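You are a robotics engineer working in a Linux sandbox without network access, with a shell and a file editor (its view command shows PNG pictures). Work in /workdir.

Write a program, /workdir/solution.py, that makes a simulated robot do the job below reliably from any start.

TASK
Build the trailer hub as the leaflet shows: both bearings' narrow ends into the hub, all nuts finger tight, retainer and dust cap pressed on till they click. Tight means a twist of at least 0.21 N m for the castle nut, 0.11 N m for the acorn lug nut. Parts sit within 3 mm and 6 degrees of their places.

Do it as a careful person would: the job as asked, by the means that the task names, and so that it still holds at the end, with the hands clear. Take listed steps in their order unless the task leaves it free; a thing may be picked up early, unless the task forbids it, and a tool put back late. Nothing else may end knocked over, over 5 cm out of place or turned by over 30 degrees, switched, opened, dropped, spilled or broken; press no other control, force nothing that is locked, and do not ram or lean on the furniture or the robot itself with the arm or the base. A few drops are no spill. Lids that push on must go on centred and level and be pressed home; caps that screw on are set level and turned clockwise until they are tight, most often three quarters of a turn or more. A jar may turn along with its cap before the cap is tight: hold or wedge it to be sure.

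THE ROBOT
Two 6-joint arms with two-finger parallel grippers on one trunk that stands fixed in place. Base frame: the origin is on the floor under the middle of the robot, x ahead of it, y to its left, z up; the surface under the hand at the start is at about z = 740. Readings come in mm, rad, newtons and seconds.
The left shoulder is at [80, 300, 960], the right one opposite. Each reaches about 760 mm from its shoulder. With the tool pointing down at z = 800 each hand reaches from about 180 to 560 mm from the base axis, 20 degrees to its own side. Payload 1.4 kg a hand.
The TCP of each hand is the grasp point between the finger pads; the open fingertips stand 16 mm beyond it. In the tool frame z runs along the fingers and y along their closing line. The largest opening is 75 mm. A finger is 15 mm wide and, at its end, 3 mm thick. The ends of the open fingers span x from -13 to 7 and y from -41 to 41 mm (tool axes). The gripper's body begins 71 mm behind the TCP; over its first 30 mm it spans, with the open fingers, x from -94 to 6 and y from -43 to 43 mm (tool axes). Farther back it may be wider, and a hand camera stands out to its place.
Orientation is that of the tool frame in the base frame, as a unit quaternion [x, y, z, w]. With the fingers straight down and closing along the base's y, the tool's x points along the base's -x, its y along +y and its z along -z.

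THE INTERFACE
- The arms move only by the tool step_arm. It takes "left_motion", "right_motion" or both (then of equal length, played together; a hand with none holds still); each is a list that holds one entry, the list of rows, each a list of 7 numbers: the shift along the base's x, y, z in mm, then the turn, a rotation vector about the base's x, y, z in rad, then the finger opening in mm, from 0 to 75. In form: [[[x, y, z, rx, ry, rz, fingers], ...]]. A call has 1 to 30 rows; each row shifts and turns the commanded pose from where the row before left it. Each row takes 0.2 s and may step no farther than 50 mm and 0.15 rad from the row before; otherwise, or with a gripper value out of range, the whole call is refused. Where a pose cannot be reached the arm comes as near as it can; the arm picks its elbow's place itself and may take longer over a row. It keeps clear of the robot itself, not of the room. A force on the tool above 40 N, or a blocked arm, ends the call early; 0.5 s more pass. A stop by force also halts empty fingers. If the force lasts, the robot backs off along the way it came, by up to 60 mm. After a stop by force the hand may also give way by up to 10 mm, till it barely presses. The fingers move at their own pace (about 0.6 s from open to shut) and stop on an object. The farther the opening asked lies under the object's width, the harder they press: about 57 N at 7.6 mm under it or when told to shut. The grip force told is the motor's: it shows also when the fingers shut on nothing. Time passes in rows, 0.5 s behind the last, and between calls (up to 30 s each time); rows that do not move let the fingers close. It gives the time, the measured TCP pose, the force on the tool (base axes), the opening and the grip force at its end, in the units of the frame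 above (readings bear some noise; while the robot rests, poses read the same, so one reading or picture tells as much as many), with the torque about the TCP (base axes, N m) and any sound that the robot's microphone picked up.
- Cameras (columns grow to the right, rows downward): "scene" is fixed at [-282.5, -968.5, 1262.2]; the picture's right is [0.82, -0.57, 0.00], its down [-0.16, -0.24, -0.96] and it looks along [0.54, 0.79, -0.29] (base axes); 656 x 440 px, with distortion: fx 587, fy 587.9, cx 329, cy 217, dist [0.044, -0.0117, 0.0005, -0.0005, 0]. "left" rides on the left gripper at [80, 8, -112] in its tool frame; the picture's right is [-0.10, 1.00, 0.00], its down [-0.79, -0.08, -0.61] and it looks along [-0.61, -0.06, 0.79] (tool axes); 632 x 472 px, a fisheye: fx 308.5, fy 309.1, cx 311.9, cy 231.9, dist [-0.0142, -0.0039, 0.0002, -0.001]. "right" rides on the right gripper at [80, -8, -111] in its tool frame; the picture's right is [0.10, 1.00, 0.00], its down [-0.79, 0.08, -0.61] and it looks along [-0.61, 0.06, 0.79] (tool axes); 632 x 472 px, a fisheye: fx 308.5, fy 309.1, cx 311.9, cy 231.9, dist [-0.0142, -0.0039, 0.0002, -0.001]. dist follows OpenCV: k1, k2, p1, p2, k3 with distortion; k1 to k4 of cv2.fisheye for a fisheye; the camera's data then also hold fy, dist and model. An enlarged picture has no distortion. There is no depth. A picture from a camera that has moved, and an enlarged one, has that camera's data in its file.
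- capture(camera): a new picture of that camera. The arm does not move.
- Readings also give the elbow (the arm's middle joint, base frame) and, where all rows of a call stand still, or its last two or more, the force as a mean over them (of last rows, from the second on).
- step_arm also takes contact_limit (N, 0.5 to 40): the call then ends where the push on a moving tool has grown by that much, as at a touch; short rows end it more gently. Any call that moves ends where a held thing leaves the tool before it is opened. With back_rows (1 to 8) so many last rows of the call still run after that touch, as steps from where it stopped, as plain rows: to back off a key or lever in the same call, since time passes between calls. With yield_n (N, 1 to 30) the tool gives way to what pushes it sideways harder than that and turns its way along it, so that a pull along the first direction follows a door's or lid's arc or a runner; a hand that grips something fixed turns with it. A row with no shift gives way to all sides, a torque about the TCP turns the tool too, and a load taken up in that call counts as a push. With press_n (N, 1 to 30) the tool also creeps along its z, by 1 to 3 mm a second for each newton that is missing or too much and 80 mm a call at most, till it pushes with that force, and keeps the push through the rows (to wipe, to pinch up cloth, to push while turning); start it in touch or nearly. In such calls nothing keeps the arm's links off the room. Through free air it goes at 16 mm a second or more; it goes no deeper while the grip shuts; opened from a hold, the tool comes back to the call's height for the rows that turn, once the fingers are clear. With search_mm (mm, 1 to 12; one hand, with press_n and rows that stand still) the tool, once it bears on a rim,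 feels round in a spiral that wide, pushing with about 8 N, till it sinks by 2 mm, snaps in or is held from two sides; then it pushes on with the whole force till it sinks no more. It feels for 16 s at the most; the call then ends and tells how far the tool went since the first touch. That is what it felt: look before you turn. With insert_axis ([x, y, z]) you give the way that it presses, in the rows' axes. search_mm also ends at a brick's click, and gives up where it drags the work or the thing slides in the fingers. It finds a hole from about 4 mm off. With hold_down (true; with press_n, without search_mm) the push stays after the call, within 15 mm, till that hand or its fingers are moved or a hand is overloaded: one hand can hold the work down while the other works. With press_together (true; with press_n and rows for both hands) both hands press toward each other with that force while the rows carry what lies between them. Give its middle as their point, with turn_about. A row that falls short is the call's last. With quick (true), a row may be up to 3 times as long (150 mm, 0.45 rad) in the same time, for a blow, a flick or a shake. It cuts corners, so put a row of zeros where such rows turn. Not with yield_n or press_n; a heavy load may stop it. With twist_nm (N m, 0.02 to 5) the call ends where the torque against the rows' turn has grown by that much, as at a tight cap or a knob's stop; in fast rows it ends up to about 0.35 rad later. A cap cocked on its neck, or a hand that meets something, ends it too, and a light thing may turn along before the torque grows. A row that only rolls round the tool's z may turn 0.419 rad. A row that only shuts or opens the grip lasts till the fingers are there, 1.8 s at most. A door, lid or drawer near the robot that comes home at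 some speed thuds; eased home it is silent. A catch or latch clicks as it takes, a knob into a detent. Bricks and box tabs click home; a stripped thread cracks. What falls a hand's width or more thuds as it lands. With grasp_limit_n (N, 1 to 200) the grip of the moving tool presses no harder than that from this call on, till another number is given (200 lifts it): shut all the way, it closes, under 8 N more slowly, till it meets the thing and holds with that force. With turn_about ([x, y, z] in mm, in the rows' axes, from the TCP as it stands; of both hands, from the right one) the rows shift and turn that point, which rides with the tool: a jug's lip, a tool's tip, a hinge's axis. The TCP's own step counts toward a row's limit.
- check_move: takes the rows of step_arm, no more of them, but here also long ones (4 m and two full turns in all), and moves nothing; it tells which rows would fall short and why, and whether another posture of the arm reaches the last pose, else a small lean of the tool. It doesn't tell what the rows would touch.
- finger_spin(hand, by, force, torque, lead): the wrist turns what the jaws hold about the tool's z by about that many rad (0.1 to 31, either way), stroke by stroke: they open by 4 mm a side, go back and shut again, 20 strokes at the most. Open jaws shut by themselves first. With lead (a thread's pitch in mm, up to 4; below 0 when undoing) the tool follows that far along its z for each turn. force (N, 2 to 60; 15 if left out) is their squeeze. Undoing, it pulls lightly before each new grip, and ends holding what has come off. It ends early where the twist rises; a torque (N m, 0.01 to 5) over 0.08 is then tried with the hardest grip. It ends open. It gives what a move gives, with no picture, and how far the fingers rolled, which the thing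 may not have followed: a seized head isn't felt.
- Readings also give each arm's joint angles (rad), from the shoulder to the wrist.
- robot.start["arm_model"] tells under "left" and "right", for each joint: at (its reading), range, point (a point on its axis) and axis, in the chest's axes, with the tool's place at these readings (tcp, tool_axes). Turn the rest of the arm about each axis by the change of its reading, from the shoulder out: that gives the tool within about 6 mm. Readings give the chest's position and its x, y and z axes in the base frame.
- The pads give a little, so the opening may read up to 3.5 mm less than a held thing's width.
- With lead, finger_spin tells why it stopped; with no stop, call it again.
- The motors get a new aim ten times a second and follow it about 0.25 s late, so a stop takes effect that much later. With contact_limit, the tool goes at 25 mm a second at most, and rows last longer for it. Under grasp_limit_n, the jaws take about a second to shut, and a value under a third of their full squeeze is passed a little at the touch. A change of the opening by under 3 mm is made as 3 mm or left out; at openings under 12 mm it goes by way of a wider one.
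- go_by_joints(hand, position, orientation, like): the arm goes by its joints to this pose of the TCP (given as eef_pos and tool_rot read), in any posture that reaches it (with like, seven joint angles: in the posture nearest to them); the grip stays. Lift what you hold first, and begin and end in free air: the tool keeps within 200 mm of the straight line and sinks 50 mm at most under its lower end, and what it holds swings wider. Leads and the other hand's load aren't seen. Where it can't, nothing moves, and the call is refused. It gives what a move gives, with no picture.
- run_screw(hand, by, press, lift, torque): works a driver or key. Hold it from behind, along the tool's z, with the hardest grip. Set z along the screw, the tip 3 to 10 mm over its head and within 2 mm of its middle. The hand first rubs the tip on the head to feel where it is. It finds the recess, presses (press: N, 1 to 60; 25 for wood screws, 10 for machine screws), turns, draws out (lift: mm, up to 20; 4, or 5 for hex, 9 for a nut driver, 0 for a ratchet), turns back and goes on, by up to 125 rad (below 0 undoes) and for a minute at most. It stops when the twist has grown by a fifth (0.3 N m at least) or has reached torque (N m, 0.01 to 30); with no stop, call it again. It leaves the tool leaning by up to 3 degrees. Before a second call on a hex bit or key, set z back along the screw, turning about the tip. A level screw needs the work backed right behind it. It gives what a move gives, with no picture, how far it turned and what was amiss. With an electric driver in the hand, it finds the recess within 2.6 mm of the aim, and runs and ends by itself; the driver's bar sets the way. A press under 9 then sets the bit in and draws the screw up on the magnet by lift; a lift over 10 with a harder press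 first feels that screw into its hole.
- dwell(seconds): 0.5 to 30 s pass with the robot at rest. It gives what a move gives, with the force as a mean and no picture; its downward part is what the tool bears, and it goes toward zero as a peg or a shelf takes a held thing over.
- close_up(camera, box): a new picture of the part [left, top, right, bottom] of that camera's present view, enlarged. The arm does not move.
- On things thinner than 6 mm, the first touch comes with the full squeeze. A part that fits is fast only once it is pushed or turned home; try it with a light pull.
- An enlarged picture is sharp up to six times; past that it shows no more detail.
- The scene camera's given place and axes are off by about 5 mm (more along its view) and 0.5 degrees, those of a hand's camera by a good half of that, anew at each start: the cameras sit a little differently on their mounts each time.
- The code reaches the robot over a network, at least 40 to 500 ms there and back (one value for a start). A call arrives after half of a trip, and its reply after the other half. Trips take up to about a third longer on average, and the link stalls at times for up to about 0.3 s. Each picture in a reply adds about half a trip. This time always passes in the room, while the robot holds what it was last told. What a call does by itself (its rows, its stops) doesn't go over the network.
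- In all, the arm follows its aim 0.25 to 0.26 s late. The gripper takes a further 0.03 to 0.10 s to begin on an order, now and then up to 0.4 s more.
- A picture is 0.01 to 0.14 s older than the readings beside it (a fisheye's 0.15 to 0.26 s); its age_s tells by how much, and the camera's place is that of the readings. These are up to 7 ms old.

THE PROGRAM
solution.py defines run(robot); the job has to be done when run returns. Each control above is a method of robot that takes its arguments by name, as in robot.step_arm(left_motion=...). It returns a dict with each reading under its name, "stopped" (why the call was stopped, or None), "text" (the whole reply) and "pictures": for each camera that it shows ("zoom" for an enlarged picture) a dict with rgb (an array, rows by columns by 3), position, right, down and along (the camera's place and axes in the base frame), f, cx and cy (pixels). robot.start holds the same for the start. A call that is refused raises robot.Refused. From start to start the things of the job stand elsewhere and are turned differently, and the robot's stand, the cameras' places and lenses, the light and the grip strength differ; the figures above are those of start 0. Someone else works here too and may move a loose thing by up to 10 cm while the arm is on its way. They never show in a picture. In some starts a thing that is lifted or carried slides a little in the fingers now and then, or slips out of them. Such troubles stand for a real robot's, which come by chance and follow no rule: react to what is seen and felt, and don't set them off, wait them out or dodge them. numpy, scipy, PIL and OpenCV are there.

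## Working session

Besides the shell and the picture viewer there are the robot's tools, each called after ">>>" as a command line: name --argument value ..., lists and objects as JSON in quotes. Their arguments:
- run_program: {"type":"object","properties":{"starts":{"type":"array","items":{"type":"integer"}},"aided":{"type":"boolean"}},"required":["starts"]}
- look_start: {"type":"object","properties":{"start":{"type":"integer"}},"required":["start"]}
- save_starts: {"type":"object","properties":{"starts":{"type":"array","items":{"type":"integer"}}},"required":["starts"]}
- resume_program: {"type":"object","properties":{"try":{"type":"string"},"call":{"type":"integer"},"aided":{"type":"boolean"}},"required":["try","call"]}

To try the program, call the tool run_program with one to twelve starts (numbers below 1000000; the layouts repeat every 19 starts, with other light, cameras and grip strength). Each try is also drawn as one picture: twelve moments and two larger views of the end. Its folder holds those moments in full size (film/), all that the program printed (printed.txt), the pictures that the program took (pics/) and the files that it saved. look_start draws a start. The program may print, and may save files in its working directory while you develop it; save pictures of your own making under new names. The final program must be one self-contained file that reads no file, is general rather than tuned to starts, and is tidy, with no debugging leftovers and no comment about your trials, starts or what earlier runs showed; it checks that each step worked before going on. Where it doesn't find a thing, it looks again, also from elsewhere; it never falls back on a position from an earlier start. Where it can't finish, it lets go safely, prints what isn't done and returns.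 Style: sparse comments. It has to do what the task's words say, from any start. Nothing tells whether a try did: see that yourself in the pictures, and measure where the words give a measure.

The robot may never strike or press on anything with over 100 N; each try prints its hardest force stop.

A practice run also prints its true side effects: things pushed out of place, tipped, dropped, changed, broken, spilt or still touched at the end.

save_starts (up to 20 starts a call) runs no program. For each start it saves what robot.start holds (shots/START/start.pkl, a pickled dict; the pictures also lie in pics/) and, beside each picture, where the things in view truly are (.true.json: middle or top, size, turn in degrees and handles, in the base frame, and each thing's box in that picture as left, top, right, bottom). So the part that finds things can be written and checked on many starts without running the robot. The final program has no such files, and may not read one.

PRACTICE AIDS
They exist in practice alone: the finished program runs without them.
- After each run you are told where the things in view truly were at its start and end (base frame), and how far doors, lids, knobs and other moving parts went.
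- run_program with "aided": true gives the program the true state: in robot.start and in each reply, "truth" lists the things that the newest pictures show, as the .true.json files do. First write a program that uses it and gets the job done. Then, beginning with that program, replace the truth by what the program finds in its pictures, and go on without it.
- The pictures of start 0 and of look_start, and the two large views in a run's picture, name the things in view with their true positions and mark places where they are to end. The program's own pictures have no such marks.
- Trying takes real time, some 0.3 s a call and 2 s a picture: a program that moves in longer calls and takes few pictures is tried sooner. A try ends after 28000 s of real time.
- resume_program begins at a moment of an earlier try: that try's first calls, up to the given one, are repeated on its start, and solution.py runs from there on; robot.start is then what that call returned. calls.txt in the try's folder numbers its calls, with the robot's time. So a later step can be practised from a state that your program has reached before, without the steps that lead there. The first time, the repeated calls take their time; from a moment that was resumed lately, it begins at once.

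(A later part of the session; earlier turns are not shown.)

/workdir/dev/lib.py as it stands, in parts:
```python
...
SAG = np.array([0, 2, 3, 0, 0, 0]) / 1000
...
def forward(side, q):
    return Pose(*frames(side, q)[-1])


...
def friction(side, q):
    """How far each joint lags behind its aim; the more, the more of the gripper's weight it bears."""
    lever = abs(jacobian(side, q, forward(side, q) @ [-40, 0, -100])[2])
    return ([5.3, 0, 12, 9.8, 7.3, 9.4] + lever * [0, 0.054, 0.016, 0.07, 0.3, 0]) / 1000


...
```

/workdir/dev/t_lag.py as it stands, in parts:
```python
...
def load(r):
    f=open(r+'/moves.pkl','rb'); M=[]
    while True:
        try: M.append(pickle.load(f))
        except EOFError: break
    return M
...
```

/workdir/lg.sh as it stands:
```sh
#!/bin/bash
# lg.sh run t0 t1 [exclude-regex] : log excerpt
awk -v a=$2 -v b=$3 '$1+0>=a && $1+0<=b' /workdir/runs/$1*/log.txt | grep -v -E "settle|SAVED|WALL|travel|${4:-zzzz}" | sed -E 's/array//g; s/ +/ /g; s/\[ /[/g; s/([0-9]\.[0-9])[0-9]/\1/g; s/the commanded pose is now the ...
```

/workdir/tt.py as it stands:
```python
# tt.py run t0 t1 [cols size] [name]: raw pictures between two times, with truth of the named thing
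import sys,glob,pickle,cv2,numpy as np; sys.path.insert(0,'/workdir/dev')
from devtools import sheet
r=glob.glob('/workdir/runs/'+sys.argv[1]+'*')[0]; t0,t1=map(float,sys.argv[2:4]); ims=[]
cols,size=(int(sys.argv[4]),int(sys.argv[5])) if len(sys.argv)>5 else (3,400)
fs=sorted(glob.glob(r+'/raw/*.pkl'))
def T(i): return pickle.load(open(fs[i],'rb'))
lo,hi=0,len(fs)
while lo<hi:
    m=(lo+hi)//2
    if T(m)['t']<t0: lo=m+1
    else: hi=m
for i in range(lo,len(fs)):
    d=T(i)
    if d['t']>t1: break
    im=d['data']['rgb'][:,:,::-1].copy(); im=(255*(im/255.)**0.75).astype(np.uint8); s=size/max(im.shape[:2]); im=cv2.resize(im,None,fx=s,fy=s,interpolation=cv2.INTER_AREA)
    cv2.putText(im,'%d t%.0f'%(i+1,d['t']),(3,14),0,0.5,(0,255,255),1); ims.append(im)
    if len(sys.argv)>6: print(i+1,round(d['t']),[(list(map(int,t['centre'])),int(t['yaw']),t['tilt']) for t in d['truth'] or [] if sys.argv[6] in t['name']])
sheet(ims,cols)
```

View /tmp/m.png

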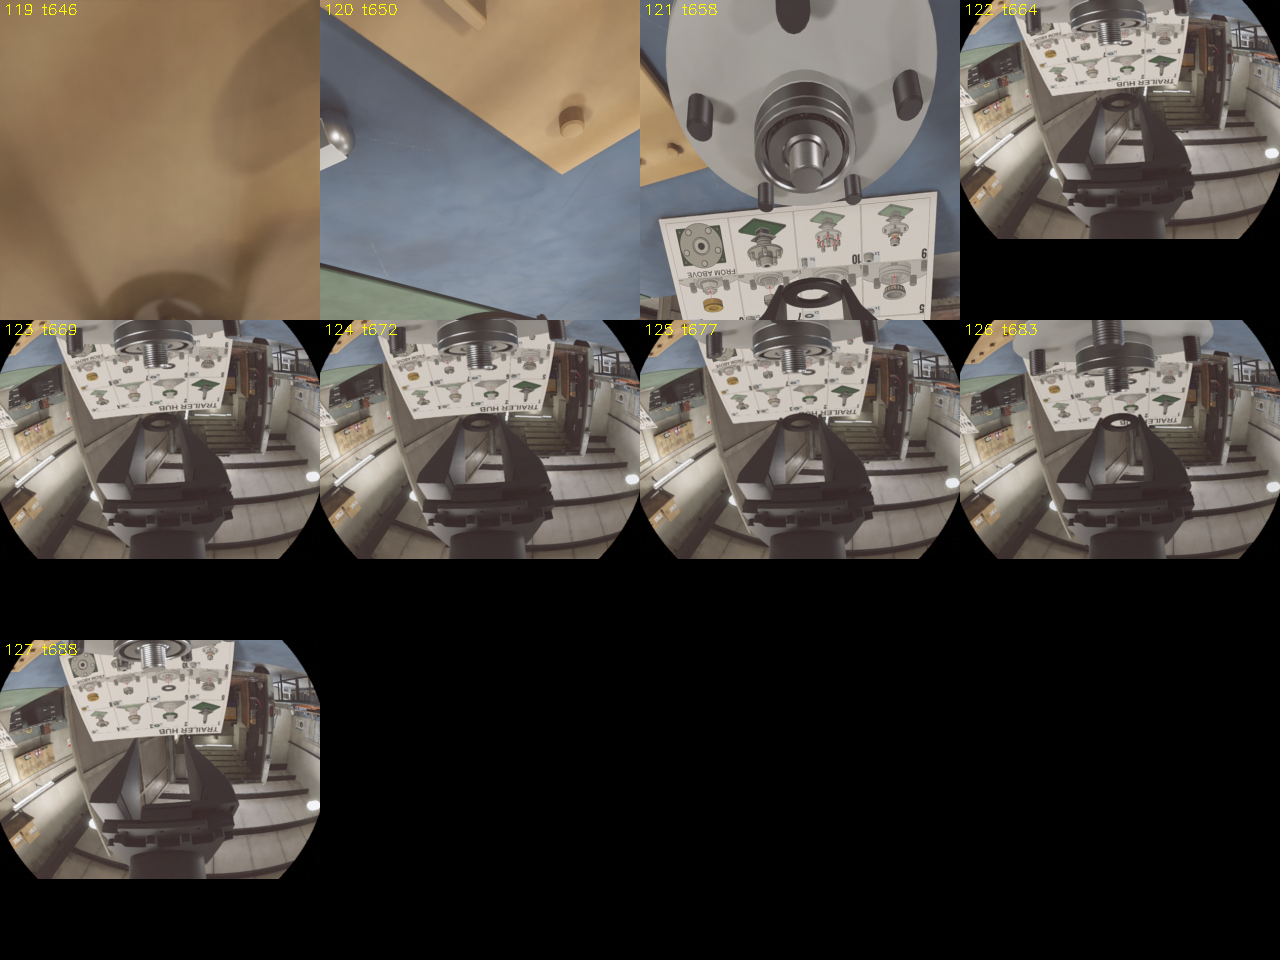

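```bash
cd /workdir && awk '$1+0>=626 && $1+0<=646' runs/050_start64/log.txt | sed -E 's/array//g; s/ +/ /g; s/\[ /[/g; s/([0-9]\.[0-9])[0-9]/\1/g' | cut -c1-150; cat dev/mv2.py; python3 dev/mv2.py 050_start64 626 646
```

```text
 626.4 see washer (([4.9, -12.5, 6.0]), 0.7) 0.9
 628.4 see washer (([1.1, -0.7, -3.4]), 0.5) 0.8
 630.3 settle [-4.2 3.9 -4.4 0.8 0.6 0. ] [0. 0. 17.7 15.0 0. 0. ]
 631.3 settle [-2.7 2.0 -4.9 0.7 0.7 -0.0] [0. 12.6 0. 10.8 -3.3 0. ]
 632.4 settle [3.7 -3.6 0.1 -0.4 -0.7 0.0] [0. 5.5 0. -35.6 0. -3.2]
 633.6 close in 0.3 [2.0 0.4 -2.5]
 634.9 settle [-0.1 -0.2 -0.3 0.1 -0.0 0.0] [0. 0. 0. 0. 0. 0.]
 636.3 close in 3.3 [-1.1 1.6 -2.4]
 637.6 settle [-1.5 2.4 -0.2 0.1 -0.0 0.0] [0. -2.5 0. 18.7 5.1 0. ]
 638.6 settle [-7.1 5.8 -15.6 1.1 1.2 -0.0] [0. 23.5 37.1 0. -6.1 0. ]
 639.6 settle [-0.3 -0.8 2.3 -0.8 -1.1 -0. ] [0. -6.6 0. -0. -6.9 -4.2]
 642.1 close in 21.8 [-7.6 -0.0 1.6]
 643.0 gripping, miss [9.6 0.1 -2.2 ]
 645.8 lifted washer w 35.0 58.9
 645.8 TROUBLE washer 0 Trouble('cannot make out the washer') ['fit', 'fetch', 'take', 'feel']
 645.8 SAVED trouble4 after call 374
 645.8 WALL 2192
import sys,glob,pickle; sys.path.insert(0,'/workdir/dev')
from lib import *
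r=glob.glob('/workdir/runs/'+sys.argv[1]+'*')[0]; t0,t1=map(float,sys.argv[2:4]); f=open(r+'/moves.pkl','rb')
while True:
    try: m=pickle.load(f)
    except EOFError: break
    if t0<=m['t']<=t1:
        s=m['side']; print('%.1f'%m['t'],'n',len(m['aims']),'at',forward(s,m['read']).p.round(1),'aim',(forward(s,m['aims'][-1]).p-forward(s,m['read']).p).round(1),'dq',((m['aims'][-1]-m['read'])*1e3).round(),'fr',(friction(s,m['read'])*1e3).round(),'F',m['force'].round(1))
626.4 n 16 at [ 485.3 -118.4  797.3] aim [ 3.7 -6.2 -5. ] dq [  2.  40. -55.   2.  -7.  -7.] fr [ 5. 30. 17. 14.  8.  9.] F [-2.9  3.   0.2]
628.4 n 4 at [ 489.  -127.4  772.3] aim [-0.6 -0.9 -9.5] dq [  4.  28. -20.  -3.   9.   9.] fr [ 5. 31. 17. 14.  8.  9.] F [ 0.1 -0.1  0.9]
630.3 n 5 at [ 498.  -135.2  767.5] aim [ -2.9   2.5 -15.8] dq [  1.  10.  38. -31.   3.  -1.] fr [ 5. 31. 17. 15.  8.  9.] F [0.  0.6 0.8]
631.3 n 2 at [ 497.1 -133.8  768.6] aim [ -8.8   8.3 -12.6] dq [  0.  31. -31.  58.  -2.   1.] fr [ 5. 31. 17. 15.  8.  9.] F [-0.7  1.9  2. ]
632.4 n 2 at [ 489.  -126.6  760.4] aim [ -2.8   1.2 -13.7] dq [  0.  57. -69.  36.  -7.  -1.] fr [ 5. 31. 17. 14.  8.  9.] F [-4.   2.9  2.5]
633.6 n 2 at [ 491.5 -128.6  758. ] aim [ -0.    0.3 -17.9] dq [  0.  39. -10. -24.  -2. -11.] fr [ 5. 31. 17. 14.  8.  9.] F [-3.8  3.6  2.5]
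634.9 n 3 at [ 493.6 -130.7  760.7] aim [ -3.1   4.5 -10.8] dq [  1.  33. -33.  29.  11.   0.] fr [ 5. 31. 17. 14.  8.  9.] F [-1.1  1.   0.4]
636.3 n 4 at [ 493.7 -129.   759.5] aim [ -6.6   4.9 -23.1] dq [  2.  46. -15.   9.  -0.  -0.] fr [ 5. 31. 17. 14.  8.  9.] F [-1.7  3.2  2.4]
637.6 n 3 at [ 494.1 -132.9  760.4] aim [-5.2  5.5 -9.2] dq [ 3. -7. 42. -5. 12.  0.] fr [ 5. 31. 17. 14.  8.  9.] F [ 0.9 -0.5  2.7]
638.6 n 2 at [ 500.4 -136.4  787.5] aim [ -5.6   6.4 -10.3] dq [  2. -23.  77. -18.  10.  -1.] fr [ 5. 31. 17. 15.  8.  9.] F [-1.1  1.5  0.6]
639.6 n 2 at [ 491.  -126.8  756.5] aim [ -5.8   2.5 -16.7] dq [  2.   9.  40. -24.  -7.   1.] fr [ 5. 31. 17. 14.  8.  9.] F [0.3 1.6 5.7]
640.7 n 2 at [ 498.8 -135.8  778.5] aim [-2.1  0.9  3.3] dq [  0. -11.   6.  12.  -9. -14.] fr [ 5. 31. 17. 15.  8.  9.] F [-1.6  1.4  0.8]
642.1 n 4 at [ 494.1 -131.1  759.8] aim [ -5.3   5.3 -21.4] dq [  0.   9.  57. -32.  -0.  -0.] fr [ 5. 31. 17. 14.  8.  9.] F [-0.9  2.   6.9]
643.0 n 1 at [ 495.8 -132.9  760.3] aim [-1.   1.   1.7] dq [  0.   6. -21.  21.   0.  -1.] fr [ 5. 31. 17. 14.  8.  9.] F [-0.5 -0.7  2.3]
644.4 n 3 at [ 506.6 -143.7  797. ] aim [-11.8  11.9 -35. ] dq [  0.  62. -17.  40.   0.  -1.] fr [ 5. 32. 17. 15.  8.  9.] F [-1.6  2.   4.3]
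645.8 n 4 at [ 509.2 -146.7  827. ] aim [ -7.3   7.8 -21.6] dq [   0.   91. -123.   88.    2.    0.] fr [ 5. 32. 17. 15.  8.  9.] F [-1.  0.  3.]
```

```bash
cd /workdir && cat > dev/t_el.py <<'E'
import sys,glob,pickle; sys.path.insert(0,'/workdir/dev')
from lib import *
rows=[]
for r in sorted(glob.glob('/workdir/runs/050_*')):
    f=open(r+'/moves.pkl','rb')
    while True:
        try: m=pickle.load(f)
        except EOFError: break
        if m['held']=='hub' or np.linalg.norm(m['force'])>8: continue
        s=m['side']; d=m['aims'][-1]+SAG-m['read']; fr=friction(s,m['read'])
        rows.append((m['read'][2],m['aims'][-1][2],d[2],fr[2],d[1],fr[1],len(m['aims']),m['adrift'],int(r.split('start')[1]),m['t'],m['read'][2]-m['before'][2]))
A=np.array(rows); pickle.dump(A,open('/tmp/el.pkl','wb'))
for lo,hi in ((0,.42),(.42,.5),(.5,.58),(.58,.66),(.66,.75),(.75,.9),(.9,1.1),(1.1,1.5),(1.5,3)):
    for ad in (0,1):
        B=A[(A[:,0]>=lo)&(A[:,0]<hi)&(A[:,7]==ad)]
        if len(B):
            v=(abs(B[:,2])-B[:,3])*1e3; up=B[B[:,10]>0.03]; dn=B[B[:,10]<-0.03]
            print(lo,hi,'adrift',ad,len(B),'viol p50/75/90/99',np.percentile(v,[50,75,90,99]).round(),' flexing',np.percentile(up[:,2]*1e3,[10,50,90]).round() if len(up) else '','extending',np.percentile(dn[:,2]*1e3,[10,50,90]).round() if len(dn) else '')
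E
python3 dev/t_el.py
```

```text
0 0.42 adrift 0 12 viol p50/75/90/99 [ 27.  56.  82. 100.]  flexing  extending [30. 53. 76.]
0 0.42 adrift 1 4 viol p50/75/90/99 [15. 22. 23. 23.]  flexing  extending [-39. -39. -38.]
0.42 0.5 adrift 0 12 viol p50/75/90/99 [ 3.  8. 13. 50.]  flexing [-28. -28. -28.] extending [-25.  -6.  33.]
0.42 0.5 adrift 1 5 viol p50/75/90/99 [ 27.  38.  89. 120.]  flexing  extending [ 53.  91. 130.]
0.5 0.58 adrift 0 18 viol p50/75/90/99 [ 6. 20. 49. 56.]  flexing [-66. -66. -66.] extending [-55.  -9.  27.]
0.5 0.58 adrift 1 1 viol p50/75/90/99 [-9. -9. -9. -9.]  flexing  extending [-7. -7. -7.]
0.58 0.66 adrift 0 47 viol p50/75/90/99 [ 0. 11. 22. 39.]  flexing  extending [-36. -17.   7.]
0.58 0.66 adrift 1 3 viol p50/75/90/99 [39. 51. 59. 63.]  flexing  extending [58. 68. 77.]
0.66 0.75 adrift 0 58 viol p50/75/90/99 [ 3. 16. 23. 39.]  flexing [ 6. 13. 19.] extending [-46. -26.  11.]
0.66 0.75 adrift 1 6 viol p50/75/90/99 [ 63.  92. 103. 106.]  flexing [-83. -83. -83.] extending [-121.  -65.   41.]
0.75 0.9 adrift 0 202 viol p50/75/90/99 [-5.  4. 12. 32.]  flexing [-2. 12. 24.] extending [-33. -16.   8.]
0.75 0.9 adrift 1 41 viol p50/75/90/99 [  2.  33.  40. 115.]  flexing [10. 35. 53.] extending [-131. -113.   21.]
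0.9 1.1 adrift 0 573 viol p50/75/90/99 [-8.  1.  8. 20.]  flexing [-5. 12. 24.] extending [-28. -15.   1.]
0.9 1.1 adrift 1 133 viol p50/75/90/99 [ 3. 19. 37. 61.]  flexing [-67.  40.  59.] extending [-47.   1.  34.]
1.1 1.5 adrift 0 1608 viol p50/75/90/99 [-8.  1.  7. 18.]  flexing [ 2. 15. 25.] extending [-25. -15.  -3.]
1.1 1.5 adrift 1 403 viol p50/75/90/99 [ 7. 26. 36. 46.]  flexing [-47.   9.  30.] extending [-61. -44.  14.]
1.5 3 adrift 0 1877 viol p50/75/90/99 [-9. -0.  4. 15.]  flexing [ 7. 16. 24.] extending [-23. -14.  -0.]
1.5 3 adrift 1 515 viol p50/75/90/99 [ 8. 24. 30. 39.]  flexing [-45.  -1.  16.] extending [-46. -38.   6.]
```

```bash
cd /workdir && cat > dev/mv3.py <<'E'
import sys,glob,pickle; sys.path.insert(0,'/workdir/dev')
from lib import *
r=glob.glob('/workdir/runs/'+sys.argv[1]+'*')[0]; t0,t1=map(float,sys.argv[2:4]); f=open(r+'/moves.pkl','rb')
while True:
    try: m=pickle.load(f)
    except EOFError: break
    if t0<=m['t']<=t1:
        s=m['side']; print('%.1f'%m['t'],'n',len(m['aims']),'read',(m['read'][1:4]*1e3).round().astype(int),'aim',(m['aims'][-1][1:4]*1e3).round().astype(int),'z',forward(s,m['read']).p[2].round(), 'ad'*m['adrift'],[l[:60] for l in m['text'].splitlines() if 'allow' in l or 'reach' in l])
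E
python3 dev/mv3.py 050_start64 626 646; grep -n "go_by\|^37[0-4]" runs/050_start64/calls.txt | tail -3 | cut -c1-200; sed -n 368,374p runs/050_start64/calls.txt | cut -c1-250
```

```text
626.4 n 16 read [1216  686  735] aim [1256  631  737] z 797.0  ["left joints allow a turn about the tool's z of: [1.92, -2.09"]
628.4 n 4 read [1368  476  805] aim [1396  456  802] z 772.0  ["left joints allow a turn about the tool's z of: [2.094, -1.9"]
630.3 n 5 read [1422  398  789] aim [1432  436  758] z 768.0  ["left joints allow a turn about the tool's z of: [2.094, -2.0"]
631.3 n 2 read [1389  461  759] aim [1420  430  817] z 769.0  ["left joints allow a turn about the tool's z of: [2.094, -2.0"]
632.4 n 2 read [1372  515  763] aim [1429  446  799] z 760.0  ["left joints allow a turn about the tool's z of: [2.094, -2.0"]
633.6 n 2 read [1381  510  747] aim [1420  500  723] z 758.0  ["left joints allow a turn about the tool's z of: [2.094, -2.0"]
634.9 n 3 read [1396  471  763] aim [1429  438  792] z 761.0  ["left joints allow a turn about the tool's z of: [2.094, -2.0"]
636.3 n 4 read [1391  485  757] aim [1437  470  766] z 760.0  ["left joints allow a turn about the tool's z of: [2.094, -2.0"]
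637.6 n 3 read [1436  391  803] aim [1429  433  798] z 760.0  ["left joints allow a turn about the tool's z of: [2.094, -2.0"]
638.6 n 2 read [1428  311  857] aim [1405  388  839] z 788.0  ["left joints allow a turn about the tool's z of: [2.094, -2.0"]
639.6 n 2 read [1473  321  869] aim [1482  361  845] z 757.0  ["left joints allow a turn about the tool's z of: [0.524, -0.3"]
640.7 n 2 read [1438  323  845] aim [1427  329  857] z 778.0  ["left joints allow a turn about the tool's z of: [0.524, -0.5"]
642.1 n 4 read [1497  265  880] aim [1506  322  848] z 760.0  ["left joints allow a turn about the tool's z of: [0.524, -0.3"]
643.0 n 1 read [1489  283  859] aim [1495  262  880] z 760.0  ["left joints allow a turn about the tool's z of: [0.524, -0.3"]
644.4 n 3 read [1433  279  840] aim [1495  262  880] z 797.0  ["left joints allow a turn about the tool's z of: [0.524, -0.3"]
645.8 n 4 read [1386  269  862] aim [1477  146  950] z 827.0  ["left joints allow a turn about the tool's z of: [2.094, -1.9"]
374:374 646.1 s close_up
495:495 850.6 s go_by_joints
684:684 1174.7 s go_by_joints
368 639.6 s step_arm
369 640.7 s step_arm
370 642.1 s step_arm
371 643.0 s step_arm
372 644.4 s step_arm
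373 645.8 s step_arm
374 646.1 s close_up
```

```bash
cd /workdir && cat > /tmp/a.py <<'E'
import sys,glob,pickle; sys.path.insert(0,'/workdir/dev')
from lib import *
out=[];dts=[]
for r in sorted(glob.glob('/workdir/runs/050_*')):
    f=open(r+'/moves.pkl','rb'); last={}
    while True:
        try: m=pickle.load(f)
        except EOFError: break
        s=m['side']
        if s in last and last[s]['adrift'] and not m['adrift']: out.append(np.r_[forward(s,m['before']).p-forward(s,last[s]['read']).p])
        last[s]=m
    L=[l.split() for l in open(r+'/calls.txt') if l[0].isdigit()]
    dts+=[round(float(b[1])-float(a[1]),1) for a,b in zip(L,L[1:]) if b[3]=='go_by_joints']
print(np.array(out).round(1).tolist()); print(dts)
E
python3 /tmp/a.py; ./lg.sh 050_start66 586 945 "hub \[|cmp|see c|truth" | cut -c1-130 | tail -75
```

```text
[[0.4, -0.1, 0.8], [-0.0, 0.4, -0.2], [0.0, 0.0, 0.0], [0.0, 0.6, -0.9], [0.1, -0.4, 0.0], [0.7, -0.9, 0.1], [0.8, 0.0, 0.0], [0.3, 0.6, 0.0], [-0.1, 0.0, 0.5], [0.3, -0.7, 1.0], [0.2, -0.0, 0.1], [-0.7, 1.0, -0.6], [0.5, 0.3, -1.9], [-2.5, -0.2, -6.8], [-0.7, 0.3, -2.7], [-1.0, 0.6, -3.5], [0.6, 2.0, 0.0], [0.2, -0.0, -1.0], [0.2, 0.5, -0.2], [-1.5, -0.5, -1.1], [-1.3, 2.9, -7.5], [0.0, -0.3, -0.7], [-0.1, -0.1, 0.5], [-0.5, -0.7, 0.0], [0.6, -0.2, 0.8], [0.4, -0.0, 0.1], [0.0, 0.3, 0.0], [-0.6, 0.1, -0.8], [-0.0, -0.0, -0.7]]
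[0.9, 0.9, 1.4, 1.7, 0.9, 1.7, 0.9, 1.7, 4.9, 0.9, 0.9, 1.7, 1.4, 0.8, 1.2, 1.5, 1.5, 0.7, 0.9, 1.2, 1.3, 1.3, 1.2, 0.8, 1.8, 0.8, 0.8, 1.6, 0.9, 1.6, 1.5, 0.9, 1.4, 1.4, 1.5, 1.1, 4.6, 1.6, 0.8, 0.9, 1.4, 1.4, 1.6]
 862.2 regrip [-1.3 0.1 0.9] -4.7 look short 20.8
 866.0 stroke 105.1 99.4 False w 27.9 drift [0.6 0.1 -0.3] 0.1
 866.8 ! ['stops so far: 1, the hardest at 40 N', 'stopped in row 1 (left hand): the force on the tool passed its limit at 40 N (t
 866.8 TROUBLE castle nut 3 Trouble('stopped in row 1 (left hand): the force on the tool passed its limit at 40 N (the readings ar
 867.8 ! ['stops so far: 1, the hardest at 40 N']
 869.4 ! ['stops so far: 1, the hardest at 40 N']
 870.5 ! ['stops so far: 1, the hardest at 40 N']
 870.5 inspect castle nut height 136.8 seat 135 [-0.4 -2.8 134.7] tilt 0.3 0.6
 870.5 wrench 25 43.6 60.0 150.0
 871.9 ! ['stops so far: 1, the hardest at 40 N']
 875.7 ! ['stops so far: 1, the hardest at 40 N']
 875.7 regrip [1.8 -0.5 -17.7] -19.0 look short 55.4
 877.5 ! ['stops so far: 1, the hardest at 40 N']
 877.5 regrip [0.8 2.0 2.2 ] -0.1 look short 55.5
 881.1 ! ['stops so far: 1, the hardest at 40 N']
 881.1 stroke 94.4 93.3 False w 27.7 drift [2.3 -2.2 2.2] 0.0
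 884.7 ! ['stops so far: 1, the hardest at 40 N']
 884.7 regrip [-0.9 -0.0 -0.4] 0.2 short 28.6
 886.5 ! ['stops so far: 1, the hardest at 40 N', 'stopped in row 6 (left hand): the torque grew by the amount asked; ']
 886.5 stroke 105.1 12.3 True w 27.9 drift [1.9 -1.3 -0.4] -0.0
 888.7 ! ['stops so far: 1, the hardest at 40 N']
 888.7 regrip [-0.7 -2.2 -6.3 ] -0.7 look short 35.8
 889.9 ! ['stops so far: 1, the hardest at 40 N']
 890.9 ! ['stops so far: 1, the hardest at 40 N']
 890.9 regrip [-5.3 4.4 -6.2] -5.2 short 35.8
 892.3 ! ['stops so far: 1, the hardest at 40 N']
 893.2 ! ['stops so far: 1, the hardest at 40 N']
 894.2 ! ['stops so far: 1, the hardest at 40 N']
 894.2 regrip [-4.1 5.1 -9.1 ] -5.5 look short 36.0
 895.8 ! ['stops so far: 1, the hardest at 40 N']
 896.8 ! ['stops so far: 1, the hardest at 40 N']
 897.8 ! ['stops so far: 1, the hardest at 40 N']
 897.8 regrip [1.5 1.8 -0.8] -4.1 look short 35.5
 899.4 ! ['stops so far: 1, the hardest at 40 N']
 900.8 ! ['stops so far: 1, the hardest at 40 N']
 900.8 tighten 0.1 0.0 w 27.9 torque 0.0 [3.7 -0.6 0.6]
 902.1 ! ['stops so far: 1, the hardest at 40 N']
 902.1 tighten 0.2 0.1 w 27.9 torque 0.0 [2.8 -1.3 0.8]
 903.5 ! ['stops so far: 1, the hardest at 40 N']
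 903.5 tighten 0.3 0.2 w 27.9 torque 0.0 [5.1 -2.5 1.8]
 906.1 ! ['stops so far: 1, the hardest at 40 N']
 906.1 regrip [0.4 -2.1 1.7] -5.8 look short 46.2
 909.5 ! ['stops so far: 1, the hardest at 40 N']
 909.5 stroke 103.7 97.4 False w 34.3 drift [-2.2 -2.3 1.0] 0.0
 913.5 ! ['stops so far: 1, the hardest at 40 N']
 913.5 regrip [-1.7 -1.2 -1.1] -35.2 look short 46.8
 915.9 ! ['stops so far: 1, the hardest at 40 N']
 917.0 ! ['stops so far: 1, the hardest at 40 N']
 918.0 ! ['stops so far: 1, the hardest at 40 N']
 918.0 regrip [-2.2 4.0 -1.9] -5.1 look short 46.6
 919.2 ! ['stops so far: 1, the hardest at 40 N']
 920.2 ! ['stops so far: 1, the hardest at 40 N']
 920.2 regrip [1.0 0.0 -0.8] -4.8 short 46.6
 921.6 ! ['stops so far: 1, the hardest at 40 N']
 923.0 ! ['stops so far: 1, the hardest at 40 N']
 923.0 tighten 0.1 0.0 w 28.0 torque 0.0 [4. -1.7 3.1]
 924.3 ! ['stops so far: 1, the hardest at 40 N']
 924.3 tighten 0.2 0.1 w 27.9 torque 0.0 [2.9 -1.6 2.2]
 925.7 ! ['stops so far: 1, the hardest at 40 N']
 925.7 tighten 0.3 0.2 w 27.9 torque 0.0 [3.5 -2.3 2. ]
 928.9 ! ['stops so far: 1, the hardest at 40 N']
 928.9 regrip [-4.6 -0.1 -2.2] -3.6 short -2.6
 929.9 ! ['stops so far: 1, the hardest at 40 N']
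 930.9 ! ['stops so far: 1, the hardest at 40 N']
 930.9 regrip [-1.7 0.6 -1.1] -2.6 short -2.6
 935.1 ! ['stops so far: 1, the hardest at 40 N']
 935.1 stroke 152.6 148.7 False w 27.7 drift [1.6 -2.4 -0.4] 0.1
 938.7 ! ['stops so far: 1, the hardest at 40 N']
 938.7 regrip [-1.3 -3.3 -2.7] -4.3 look short 24.0
 939.9 ! ['stops so far: 1, the hardest at 40 N']
 940.9 ! ['stops so far: 1, the hardest at 40 N']
 940.9 regrip [-2.1 0.2 -0.5] -2.4 short 24.0
 942.8 ! ['stops so far: 2, the hardest at 40 N', 'stopped in row 6 (left hand): the force on the tool passed its limit at 40 N (t
 942.8 TROUBLE castle nut 4 Trouble('stopped in row 6 (left hand): the force on the tool passed its limit at 40 N (the readings ar
 942.8 Traceback (most recent call last):
```

```bash
cd /workdir && sed -i 's/settle|SAVED/stops so far: [0-9], the hardest at [0-9]* N.\\]|settle|SAVED/' lg.sh && grep -h "out of reach" runs/050_start66/log.txt | cut -c1-220; ./lg.sh 050_start66 660 712 "hub \[|cmp|see c|truth"; python3 dev/mv3.py 050_start66 690 710 | cut -c1-75
```

```text
 708.0    ! ['left hand out of reach, approached as far as the arm can: row 2 (row 2: joint 4 at its end (1 is at the shoulder); short by 6.0 mm and 0.035 rad)']
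 794.7    ! ['left hand out of reach, approached as far as the arm can: row 12 (row 12: joint 4 at its end (1 is at the shoulder); short by 15.0 mm and 0.105 rad)']
 829.0    ! ['left hand out of reach, approached as far as the arm can: row 8 (row 8: joint 4 at its end (1 is at the shoulder); short by 3.0 mm and 0.052 rad)']
 662.6 feel castle nut [-0.1 0.0 0.1] [-0.2 -0.1 0.1 ] 0.6 w 27.7
 662.6 align [0.0 1.3 -1.1] 0.6
 663.9 feel castle nut [0.0 -0.0 -0.1] [0.0 0. -0.0] 0.6 w 27.7
 663.9 align [-0. 1.2 -0.8] 0.5
 666.9 sink [0.7 0.8 145.5] [-2.9 0.8 3.9]
 671.7 wriggled [2.2 -2.9 139.4] [5.2 -1.7 0.7]
 672.5 feel castle nut [0.8 -0.1 -1.3] [0.4 -0.5 -0.2] 0.5 w 27.6
 672.5 entered [0.8 -2.2 140.2] height 141.4 tilt 0.4
 678.8 inspect castle nut height 141.6 seat 135 [-0.0 -1.8 140.0] tilt 0.2 0.6
 678.8 wrench 25 43.6 60.0 150.0
 683.2 regrip [-1.0 -0.2 -19.3] -22.8 look short 58.4
 685.2 regrip [0.3 2.9 -0.3] -0.1 look short 58.2
 689.2 stroke 91.7 90.8 False w 27.9 drift [2.2 -2.0 -1.4] 0.0
 692.8 regrip [-0.6 -0.0 0.5] -0.0 short 29.0
 694.9 ! ['stopped in row 7 (left hand): the torque grew by the amount asked; ']
 694.9 stroke 105.1 21.3 True w 27.9 drift [1.7 -1.8 -0.4] -0.0
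 697.1 regrip [0.5 -2.2 -1.4] -1.0 look short 46.9
 700.6 tighten 0.1 0.0 w 27.7 torque 0.0 [3.4 -2.1 1.3]
 702.0 tighten 0.2 0.1 w 27.7 torque 0.0 [4.4 -2.1 1.6]
 703.4 tighten 0.3 0.2 w 27.7 torque 0.0 [4.1 -2.4 2. ]
 706.7 regrip [-1.8 -0.3 0.0] -5.1 look short 2.4
 708.0 ! ['left hand out of reach, approached as far as the arm can: row 2 (row 2: joint 4 at its end (1 is at the shoulder); short by 6.0 mm and 0.05
 708.0 TROUBLE castle nut 0 Trouble('the arm fell short') ['fit', 'screw', 'stroke', 'twist', 'follow', 'send']
692.8 n 14 read [ 848  953 1040] aim [ 870  936 1053] z 897.0  ["left joint
697.1 n 7 read [ 785 1065  915] aim [ 794 1078  890] z 899.0 ad ["left join
699.2 n 3 read [ 787 1063  911] aim [ 794 1078  890] z 899.0 ad ["left join
700.6 n 4 read [ 778 1077  894] aim [ 752 1113  865] z 899.0 ad ["left join
702.0 n 4 read [ 764 1103  862] aim [ 738 1135  836] z 899.0 ad ["left join
703.4 n 4 read [ 757 1117  841] aim [ 732 1147  821] z 899.0 ad ["left join
706.7 n 10 read [1119  431 1515] aim [1066  568 1411] z 897.0 ad ["left joi
```

```bash
cd /workdir && cat > sk.py <<'E'
# sk.py run-prefix : one line for each nut screwed
import sys,glob,re
for r in sorted(glob.glob('/workdir/runs/'+sys.argv[1]+'*')):
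    out=[];line='';nreg=0
    for l in open(r+'/log.txt'):
        w=l.split()
        if len(w)<2 or not w[0][0].isdigit(): continue
        if w[1]=='wrench':
            if line: out.append(line)
            line='%s %s L%s g%.0f s%.0f:'%(r[-2:],w[0][:-2],w[2],float(w[3]),float(w[5])); nreg=0
        elif w[1]=='regrip': nreg+=1
        elif w[1]=='stroke':
            stop='True' in l; wd=float(w[6]); tz=float(w[-1]); odd=not(17.5<wd<19.3 or 27<wd<28.8)
            line+=' '+'.'*(nreg-1)+'%.0f'%float(w[3])+'*'*stop+('w%.0f'%wd)*odd+('t%.2f'%tz)[:]*(tz>.17); nreg=0
        elif w[1]=='tighten':
            line+=(' '+'.'*(nreg-1)+'T' if nreg else '/')+'%d'%round(100*float(w[7]))+('w%.0f'%float(w[5]))*(not(17.5<float(w[5])<19.3 or 27<float(w[5])<28.8)); nreg=0
        elif w[1] in('STEP','TROUBLE') and line: out.append(line+' |%s %s'%(w[0][:-2],'!!'*(w[1]=='TROUBLE'))); line=''
    print('\n'.join(out+[line]*bool(line)))
E
python3 sk.py 050 | grep -v '^$' | grep -v "^66"
```

```text
57 704 L10 g44 s190: |710 !!
58 776 L10 g44 s190: .134* .T3/7 163 163 145 163 139 162w35 .T4/10 .164 163 147w35 .T6/7 136w35 .T6/7 159t0.75 .T56 |944 
58 1111 L20 g29 s190: .158 10* T5/7/5 153 .159 ...152 .160 .149 ..160 .148 ...191 .160 .148 .160 .147 .158t0.56 ...T15/68 |1317 
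58 1372 L20 g29 s190: .155* .T5/4 6* T7/4 156 161 141 .162 .144 .162
60 522 L10 g44 s190: .158 165 129* T6/3 162 136 162 143 161 140t0.31 T25/39 |626 
60 844 L20 g29 s190: .164 164 140 165* T2/7 10* T6/3/8 158 159 148 .160 .148 .160 .147 ..161 .146 ..158w19t0.49 .T25 |1026 
60 1132 L20 g29 s190: .156 18* T4/5/3 144 .160 149 ..161 .146 ..161 .145 .161 .146 160 .146 .161 .144w20t0.30 ..T42
63 709 L10 g44 s190: .157 164 136 164 89* T10/5 156 161 144 162 142*w24 T90 |821 
63 990 L20 g29 s190: .164 147 18* .T4/3/6 146 160 .148 160 147 160 148 160 145 160 147 159 143*w14 T70 |1148 
63 1281 L20 g29 s190: .12* T3/5/4 156 158 152 159 151 159 151 159 150 158 148 159
64 732 L10 g44 s190: .164 164 136 .14* .T4/3/7 155 158 153 157 155 156t0.25 ..T-11/36/32/73 |848 
64 1019 L20 g29 s190: .164 137 164 137* T6/4 163 164 140 164 137 163 136 163 136 163 121* ..T9/18/22/27 |1173 
64 1235 L20 g29 s190: .149 164 136 164 135 164 134 164 137 164 136 164 135 164 131w19t0.66 |1370 !!
71 603 L10 g44 s190: .158 .164 .20* .T8/6/4 160 .160 .150 ..160 .147 160 .145w30t0.79 .T17/64 |730 
71 965 L20 g29 s190: .13* T5/6/7 131 158 154 .158 .153 .158 .151 ...159 .153 ..159 .156 ..159 ..151 .159 .151w13 .T18/71 |1159 
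72 550 L10 g44 s190: .30* T3/2/7 160 136 159 151 160 149 159 147 154w29t0.91 .T12/37/51 |658 
72 816 L20 g29 s190: .164 140 164 137 27* .T4/4/7 .136 157 157 .188 157 157 .187 .157 155 .155w20t0.54 ....T-1/42 |996 
72 1048 L20 g29 s190: .149 12* T5/1/6 153 160 147 160 146 160 143 160 147 160 145 161 145 159*w14 .T55
73 761 L10 g44 s190: .157 165 102* ..T7/10/8 146 158 154 157 156 157 .151*w22 T79 |887 
73 1139 L20 g29 s190: ..164 9* T1/4/3 160 135 160 ..152 ..161 .147 ..161 .148 .160 .152 ..160 .146 ..161 ..150*w14 .T74 |1356 
73 1446 L20 g29 s190: .155 10* T4/5 159 161 .147 ..162 .146
75 477 L10 g44 s190: .143 165 136 .165 194 165 19* .T7/7/6 160 160w34 .T6/7/7 160 .131t1.03 T11/68 |622 
75 817 L20 g29 s190: .28* T0/5/4 148 .188 187 .157 .156 .157 .157 ..157 153 .187 .157 ....156 .157 .156 ...135*w13 .T95 |1038 
75 1086 L20 g29 s190: .16* T5/4/7 144 160 147 160 145 159 147 160 145 160 144 160 145 160 145*w13 .T75
```

```bash
cd /workdir && grep -c "pop" runs/050_*/log.txt | grep -v ":0"; grep -h -B1 "stroke.*True w \(1[34]\|2[24]\)" runs/050_*/log.txt | grep '!' | cut -c1-90; ./lg.sh 050_start64 1362 1380 "truth"; grep -h "see lug" runs/050_*/log.txt | awk '{print int($NF*10)}' | sort | uniq -c | tr '\n' ' '; ls runs/050_start64/tr | tail -32 | head -3
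```

```text
runs/050_start63/log.txt:1
runs/050_start73/log.txt:1
1137.5    ! ['heard: pop', 'stopped in row 14 (left hand): the held thing left the tool; t
1191.9    ! ['stopped in row 16 (left hand): the held thing left the tool; the commanded p
 875.8    ! ['stopped in row 15 (left hand): the held thing left the tool; the commanded p
1339.2    ! ['heard: pop', 'stopped in row 15 (left hand): the held thing left the tool; t
1025.2    ! ['stopped in row 13 (left hand): the held thing left the tool; the commanded p
1236.2    ! ['stopped in row 15 (left hand): the held thing left the tool; the commanded p
1362.4 regrip [-0.0 -1.0 0.5] 0.0 short 51.6
1366.0 stroke 138.3 130.5 False w 19.3 drift [5.3 66.2 2.0] 0.6
1370.3 see lug nut (([-6.4 , -7.6, 3.8]), 3.2) 0.3
1370.3 TROUBLE lug nut 0 Missing('cannot find the lug nut') ['fit', 'screw', 'regrip', 'see']
1375.9 hub [-3.2 -2.4 0.1] tilt 0.3 spun 1.3 0.6
      9 2       4 3       3 4      42 6     153 7       9 8 258_lugnut.jpg
259_hub.jpg
260_lugnut.jpg
```

```bash
cd /workdir && ./lg.sh 050_start63 580 680 "truth"; ./lg.sh 050_start74 305 420 truth; ./lg.sh 050_start71 1159 1245 truth
```

```text
 580.0 hub [-0.2 0.3 1.8] tilt 0.0 spun -0.0 0.7
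 580.0 inspect washer height 131.9 seat 132.2 [-0.1 -0.1 131.8] tilt 1.1 0.6
 580.0 STEP 5 castle nut
 585.6 see castle nut (([1. , 2.7 , -2.0]), 1.6) 0.7
 587.6 see castle nut (([7.2, -4.8, 8.0]), 3.1) 0.2
 587.6 TROUBLE castle nut 0 Missing('cannot find the castle nut') ['fit', 'fetch', 'take', 'see']
 596.4 fix hub [-5.2 -1.8 -1.8] 0.5
 596.4 found castle nut [313.6 292.7 748.1 ] tilt 0.0 107.4
 602.5 see castle nut (([0.4, -0.0, -2.0]), 1.2) 0.7
 604.5 see castle nut (([9.0, -0.0, 4.5]), 5.2) 0.2
 604.5 TROUBLE castle nut 1 Missing('cannot find the castle nut') ['fit', 'fetch', 'take', 'see']
 615.2 fix hub [-3.4 -1.0 -1.7] 0.5
 615.2 found castle nut [315.3 293.6 748.1 ] tilt 0.0 104.6
 621.1 see castle nut (([-0.5, 0.3, -0.7]), 0.5) 0.7
 623.1 see castle nut (([7.3, -0.0, 0.6]), 4.4) 0.3
 623.1 TROUBLE castle nut 2 Missing('cannot find the castle nut') ['fit', 'fetch', 'take', 'see']
 633.3 fix hub [-3.0 -2.1 -1.1] 0.5
 633.3 found castle nut [323.6 292.3 748.1 ] tilt 0.0 103.9
 639.3 see castle nut (([0.1, 0.7, -0.7]), 0.5) 0.7
 641.4 see castle nut (([6.4, 0.0, 3.8]), 2.5) 0.2
 641.4 TROUBLE castle nut 3 Missing('cannot find the castle nut') ['fit', 'fetch', 'take', 'see']
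 652.1 fix hub [-3.6 -1.9 -0.9] 0.5
 652.1 found castle nut [331.4 291.5 748.1 ] tilt 0.0 108.8
 658.4 see castle nut (([0.1, -0.9, -0.3]), 0.3) 0.7
 660.4 see castle nut (([4.4, 0.2, 1.1 ]), 5.1) 0.1
 660.4 TROUBLE castle nut 4 Missing('cannot find the castle nut') ['fit', 'fetch', 'take', 'see']
 670.9 fix hub [-1.8 0.0 -1.0] 0.5
 670.9 found castle nut [331.1 288.7 748.1 ] tilt 0.0 102.8
 676.8 see castle nut (([1.8, -3.0, -0.1 ]), 0.3) 0.6
 678.8 see castle nut (([5.8, -0.0, -0.3]), 0.7) 0.6
 305.7 stand [0.7 -0.2 1.5 ]
 305.7 inspect inner bearing height 68.5 seat 67.8 [-4.1 1.2 72.7] tilt 4.4 0.5
 305.7 STEP 2 hub
 305.7 restage lug nut [602.9 239.7 750.5] [(2.1, 'left')] rests [0. 0.0 0.1 0.2 0.2 0.3]
 316.1 see lug nut (([0.4 , -2.7, 4.0]), 93.1) 0.7
 318.6 see lug nut (([0.7, 0.3, -0.5]), 92.9) 0.6
 323.4 close in -1.2 [0.5 0.6 0.3]
 324.2 gripping, miss [1.8 -0.3 -0.7]
 327.4 lifted lug nut w 20.7 51.1
 327.4 feel lug nut [-3.4 0.5 2.0] [0.0 -0.1 0.0] 0.8 w 20.7
 341.6 see lug nut (([-1.8, -1.3 , 7.3]), 5.1) 0.4
 341.6 put lug nut [531.0 455.8 758.1] [-0.0 0.0 1. ]
 341.6 restage lug nut [557.5 191.5 756.7] [(6.0, 'left')] rests [0. 0.0 0.1 0.2 0.2 0.3]
 350.0 see lug nut (([5.3, -3.8, -3.5]), 113.6) 0.2
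 350.0 TROUBLE hub 0 Missing('cannot find the lug nut') ['fit', 'clear_round_spindle', 'restage', 'take', 'see']
 357.5 fix board [2.7 -3.3 1.1] 0.7
 362.8 fix stand [1.4 0.5 1.0] 0.5
 370.2 fix stand [1.9 -2.2 1.4] 0.5
 370.2 found lug nut [551.4 193.1 758.4] tilt 128.1 112.1
 370.2 restage lug nut [551.4 193.1 758.4] [(7.7, 'left')] rests [0. 0.0 0.1 0.2 0.2 0.3]
 380.6 see lug nut (([4.4, -0.1, -2.4]), 128.0) 0.4
 382.4 see lug nut (([-0.4, -7.3, 3.2 ]), 126.9) 0.2
 382.4 TROUBLE hub 1 Missing('cannot find the lug nut') ['fit', 'clear_round_spindle', 'restage', 'take', 'see']
 388.9 fix board [-0.7 -0.3 2.4] 0.7
 388.9 found lug nut [565.4 180.5 753.0] tilt 101.3 38.5
 388.9 restage lug nut [565.4 180.5 753.0] [(7.8, 'left')] rests [0. 0.0 0.1 0.2 0.2 0.3]
 399.0 see lug nut (([3.7, 1.7, 1.3 ]), 107.7) 0.3
 399.0 TROUBLE hub 2 Missing('cannot find the lug nut') ['fit', 'clear_round_spindle', 'restage', 'take', 'see']
 405.6 fix stand [-0.3 1.3 0.9] 0.5
 409.1 fix board [1.2 1.0 1.1] 0.6
 409.1 found lug nut [563.5 182.6 756.1] tilt 114.3 126.3
 409.1 restage lug nut [563.5 182.6 756.1] [(8.8, 'left')] rests [0. 0.0 0.1 0.2 0.2 0.3]
 418.3 see lug nut (([-25.3, -11.7, -11.4]), 116.0) 0.2
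 418.3 TROUBLE hub 3 Missing('cannot find the lug nut') ['fit', 'clear_round_spindle', 'restage', 'take', 'see']
1159.2 hub [-0.7 2.9 1.2 ] tilt 0.1 spun 0.2 0.7
1159.2 inspect lug nut height 110.6 seat 109.6 [0.5 0.2 110.3] tilt 0.8 0.5
1159.2 STEP 9 lug nut
1169.1 see lug nut (([8.4, -16.3, 10.4]), 93.8) 0.7
1171.2 see lug nut (([-3.0, -9.6, 3.1]), 96.8) 0.2
1171.2 TROUBLE lug nut 0 Missing('cannot find the lug nut') ['fit', 'fetch', 'take', 'see']
1189.8 fix board [-2.0 -18.9 -8.8] 0.7
1189.8 found lug nut [228.0 -190.2 751.2] tilt 94.7 106.1
1204.5 see lug nut (([3.2, -22.3, 9.7 ]), 94.0) 0.7
1206.5 see lug nut (([-1.9 , -4.8, 4.0]), 95.7) 0.3
1206.5 TROUBLE lug nut 1 Missing('cannot find the lug nut') ['fit', 'fetch', 'take', 'see']
1225.1 fix board [-2.6 -19.1 -8.7] 0.7
1225.1 found lug nut [228.4 -190.2 751.2 ] tilt 94.5 103.9
1240.5 see lug nut (([1.6, -19.0, 8.9]), 93.8) 0.7
1242.6 see lug nut (([6.3, -7.3, -0.5]), 94.2) 0.2
1242.6 TROUBLE lug nut 2 Missing('cannot find the lug nut') ['fit', 'fetch', 'take', 'see']
```

```bash
cd /workdir && python3 tt.py 050_start63 585 605 4 320 castle; cp /tmp/m.png /tmp/m1.png; python3 tt.py 050_start71 1168 1172 4 320 lug;  cp /tmp/m.png /tmp/m2.png; python3 tt.py 050_start74 349 383 8 160; python3 tt.py 050_start74 349 351 4 320 lug; cp /tmp/m.png /tmp/m3.png;  python3 tt.py 050_start74 380 383 4 320 lug; python3 - <<'P'
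import cv2,numpy as np
a=cv2.imread('/tmp/m1.png');b=cv2.imread('/tmp/m2.png');c=cv2.imread('/tmp/m3.png');d=cv2.imread('/tmp/m.png')
b[:,640:960]=c[:b.shape[0],:320]
cv2.imwrite('/tmp/m.png',np.vstack([a,b,d]))
P
```

```text
103 586 [([309, 294, 748], 5, 0)]
104 588 [([319, 294, 755], 18, 42)]
105 596 [([315, 295, 748], 10, 0)]
106 596 [([315, 295, 748], 10, 0)]
107 602 [([315, 295, 748], 10, 0)]
108 604 [([323, 294, 756], 22, 45)]
179 1169 [([538, 270, 750], 0, 93), ([569, 138, 750], -11, 93), ([451, -48, 760], 84, 93), ([453, 207, 866], 39, 0), ([244, -203, 750], 114, 93)]
180 1171 [([538, 270, 750], 0, 93), ([569, 138, 750], -11, 93), ([451, -48, 760], 84, 93), ([453, 207, 866], 39, 0)]
70 350 [([555, -91, 760], -167, 93), ([569, 192, 755], 85, 128), ([549, 454, 757], 30, 0), ([348, -99, 750], -97, 93), ([539, -23, 760], 76, 93)]
78 381 [([555, -91, 760], -167, 93), ([569, 192, 755], 85, 128), ([549, 454, 757], 30, 0), ([348, -99, 750], -97, 93), ([539, -23, 760], 76, 93)]
79 382 [([555, -91, 760], -167, 93), ([578, 180, 753], 84, 114), ([549, 454, 757], 30, 0), ([348, -99, 750], -97, 93), ([539, -23, 760], 76, 93)]
```

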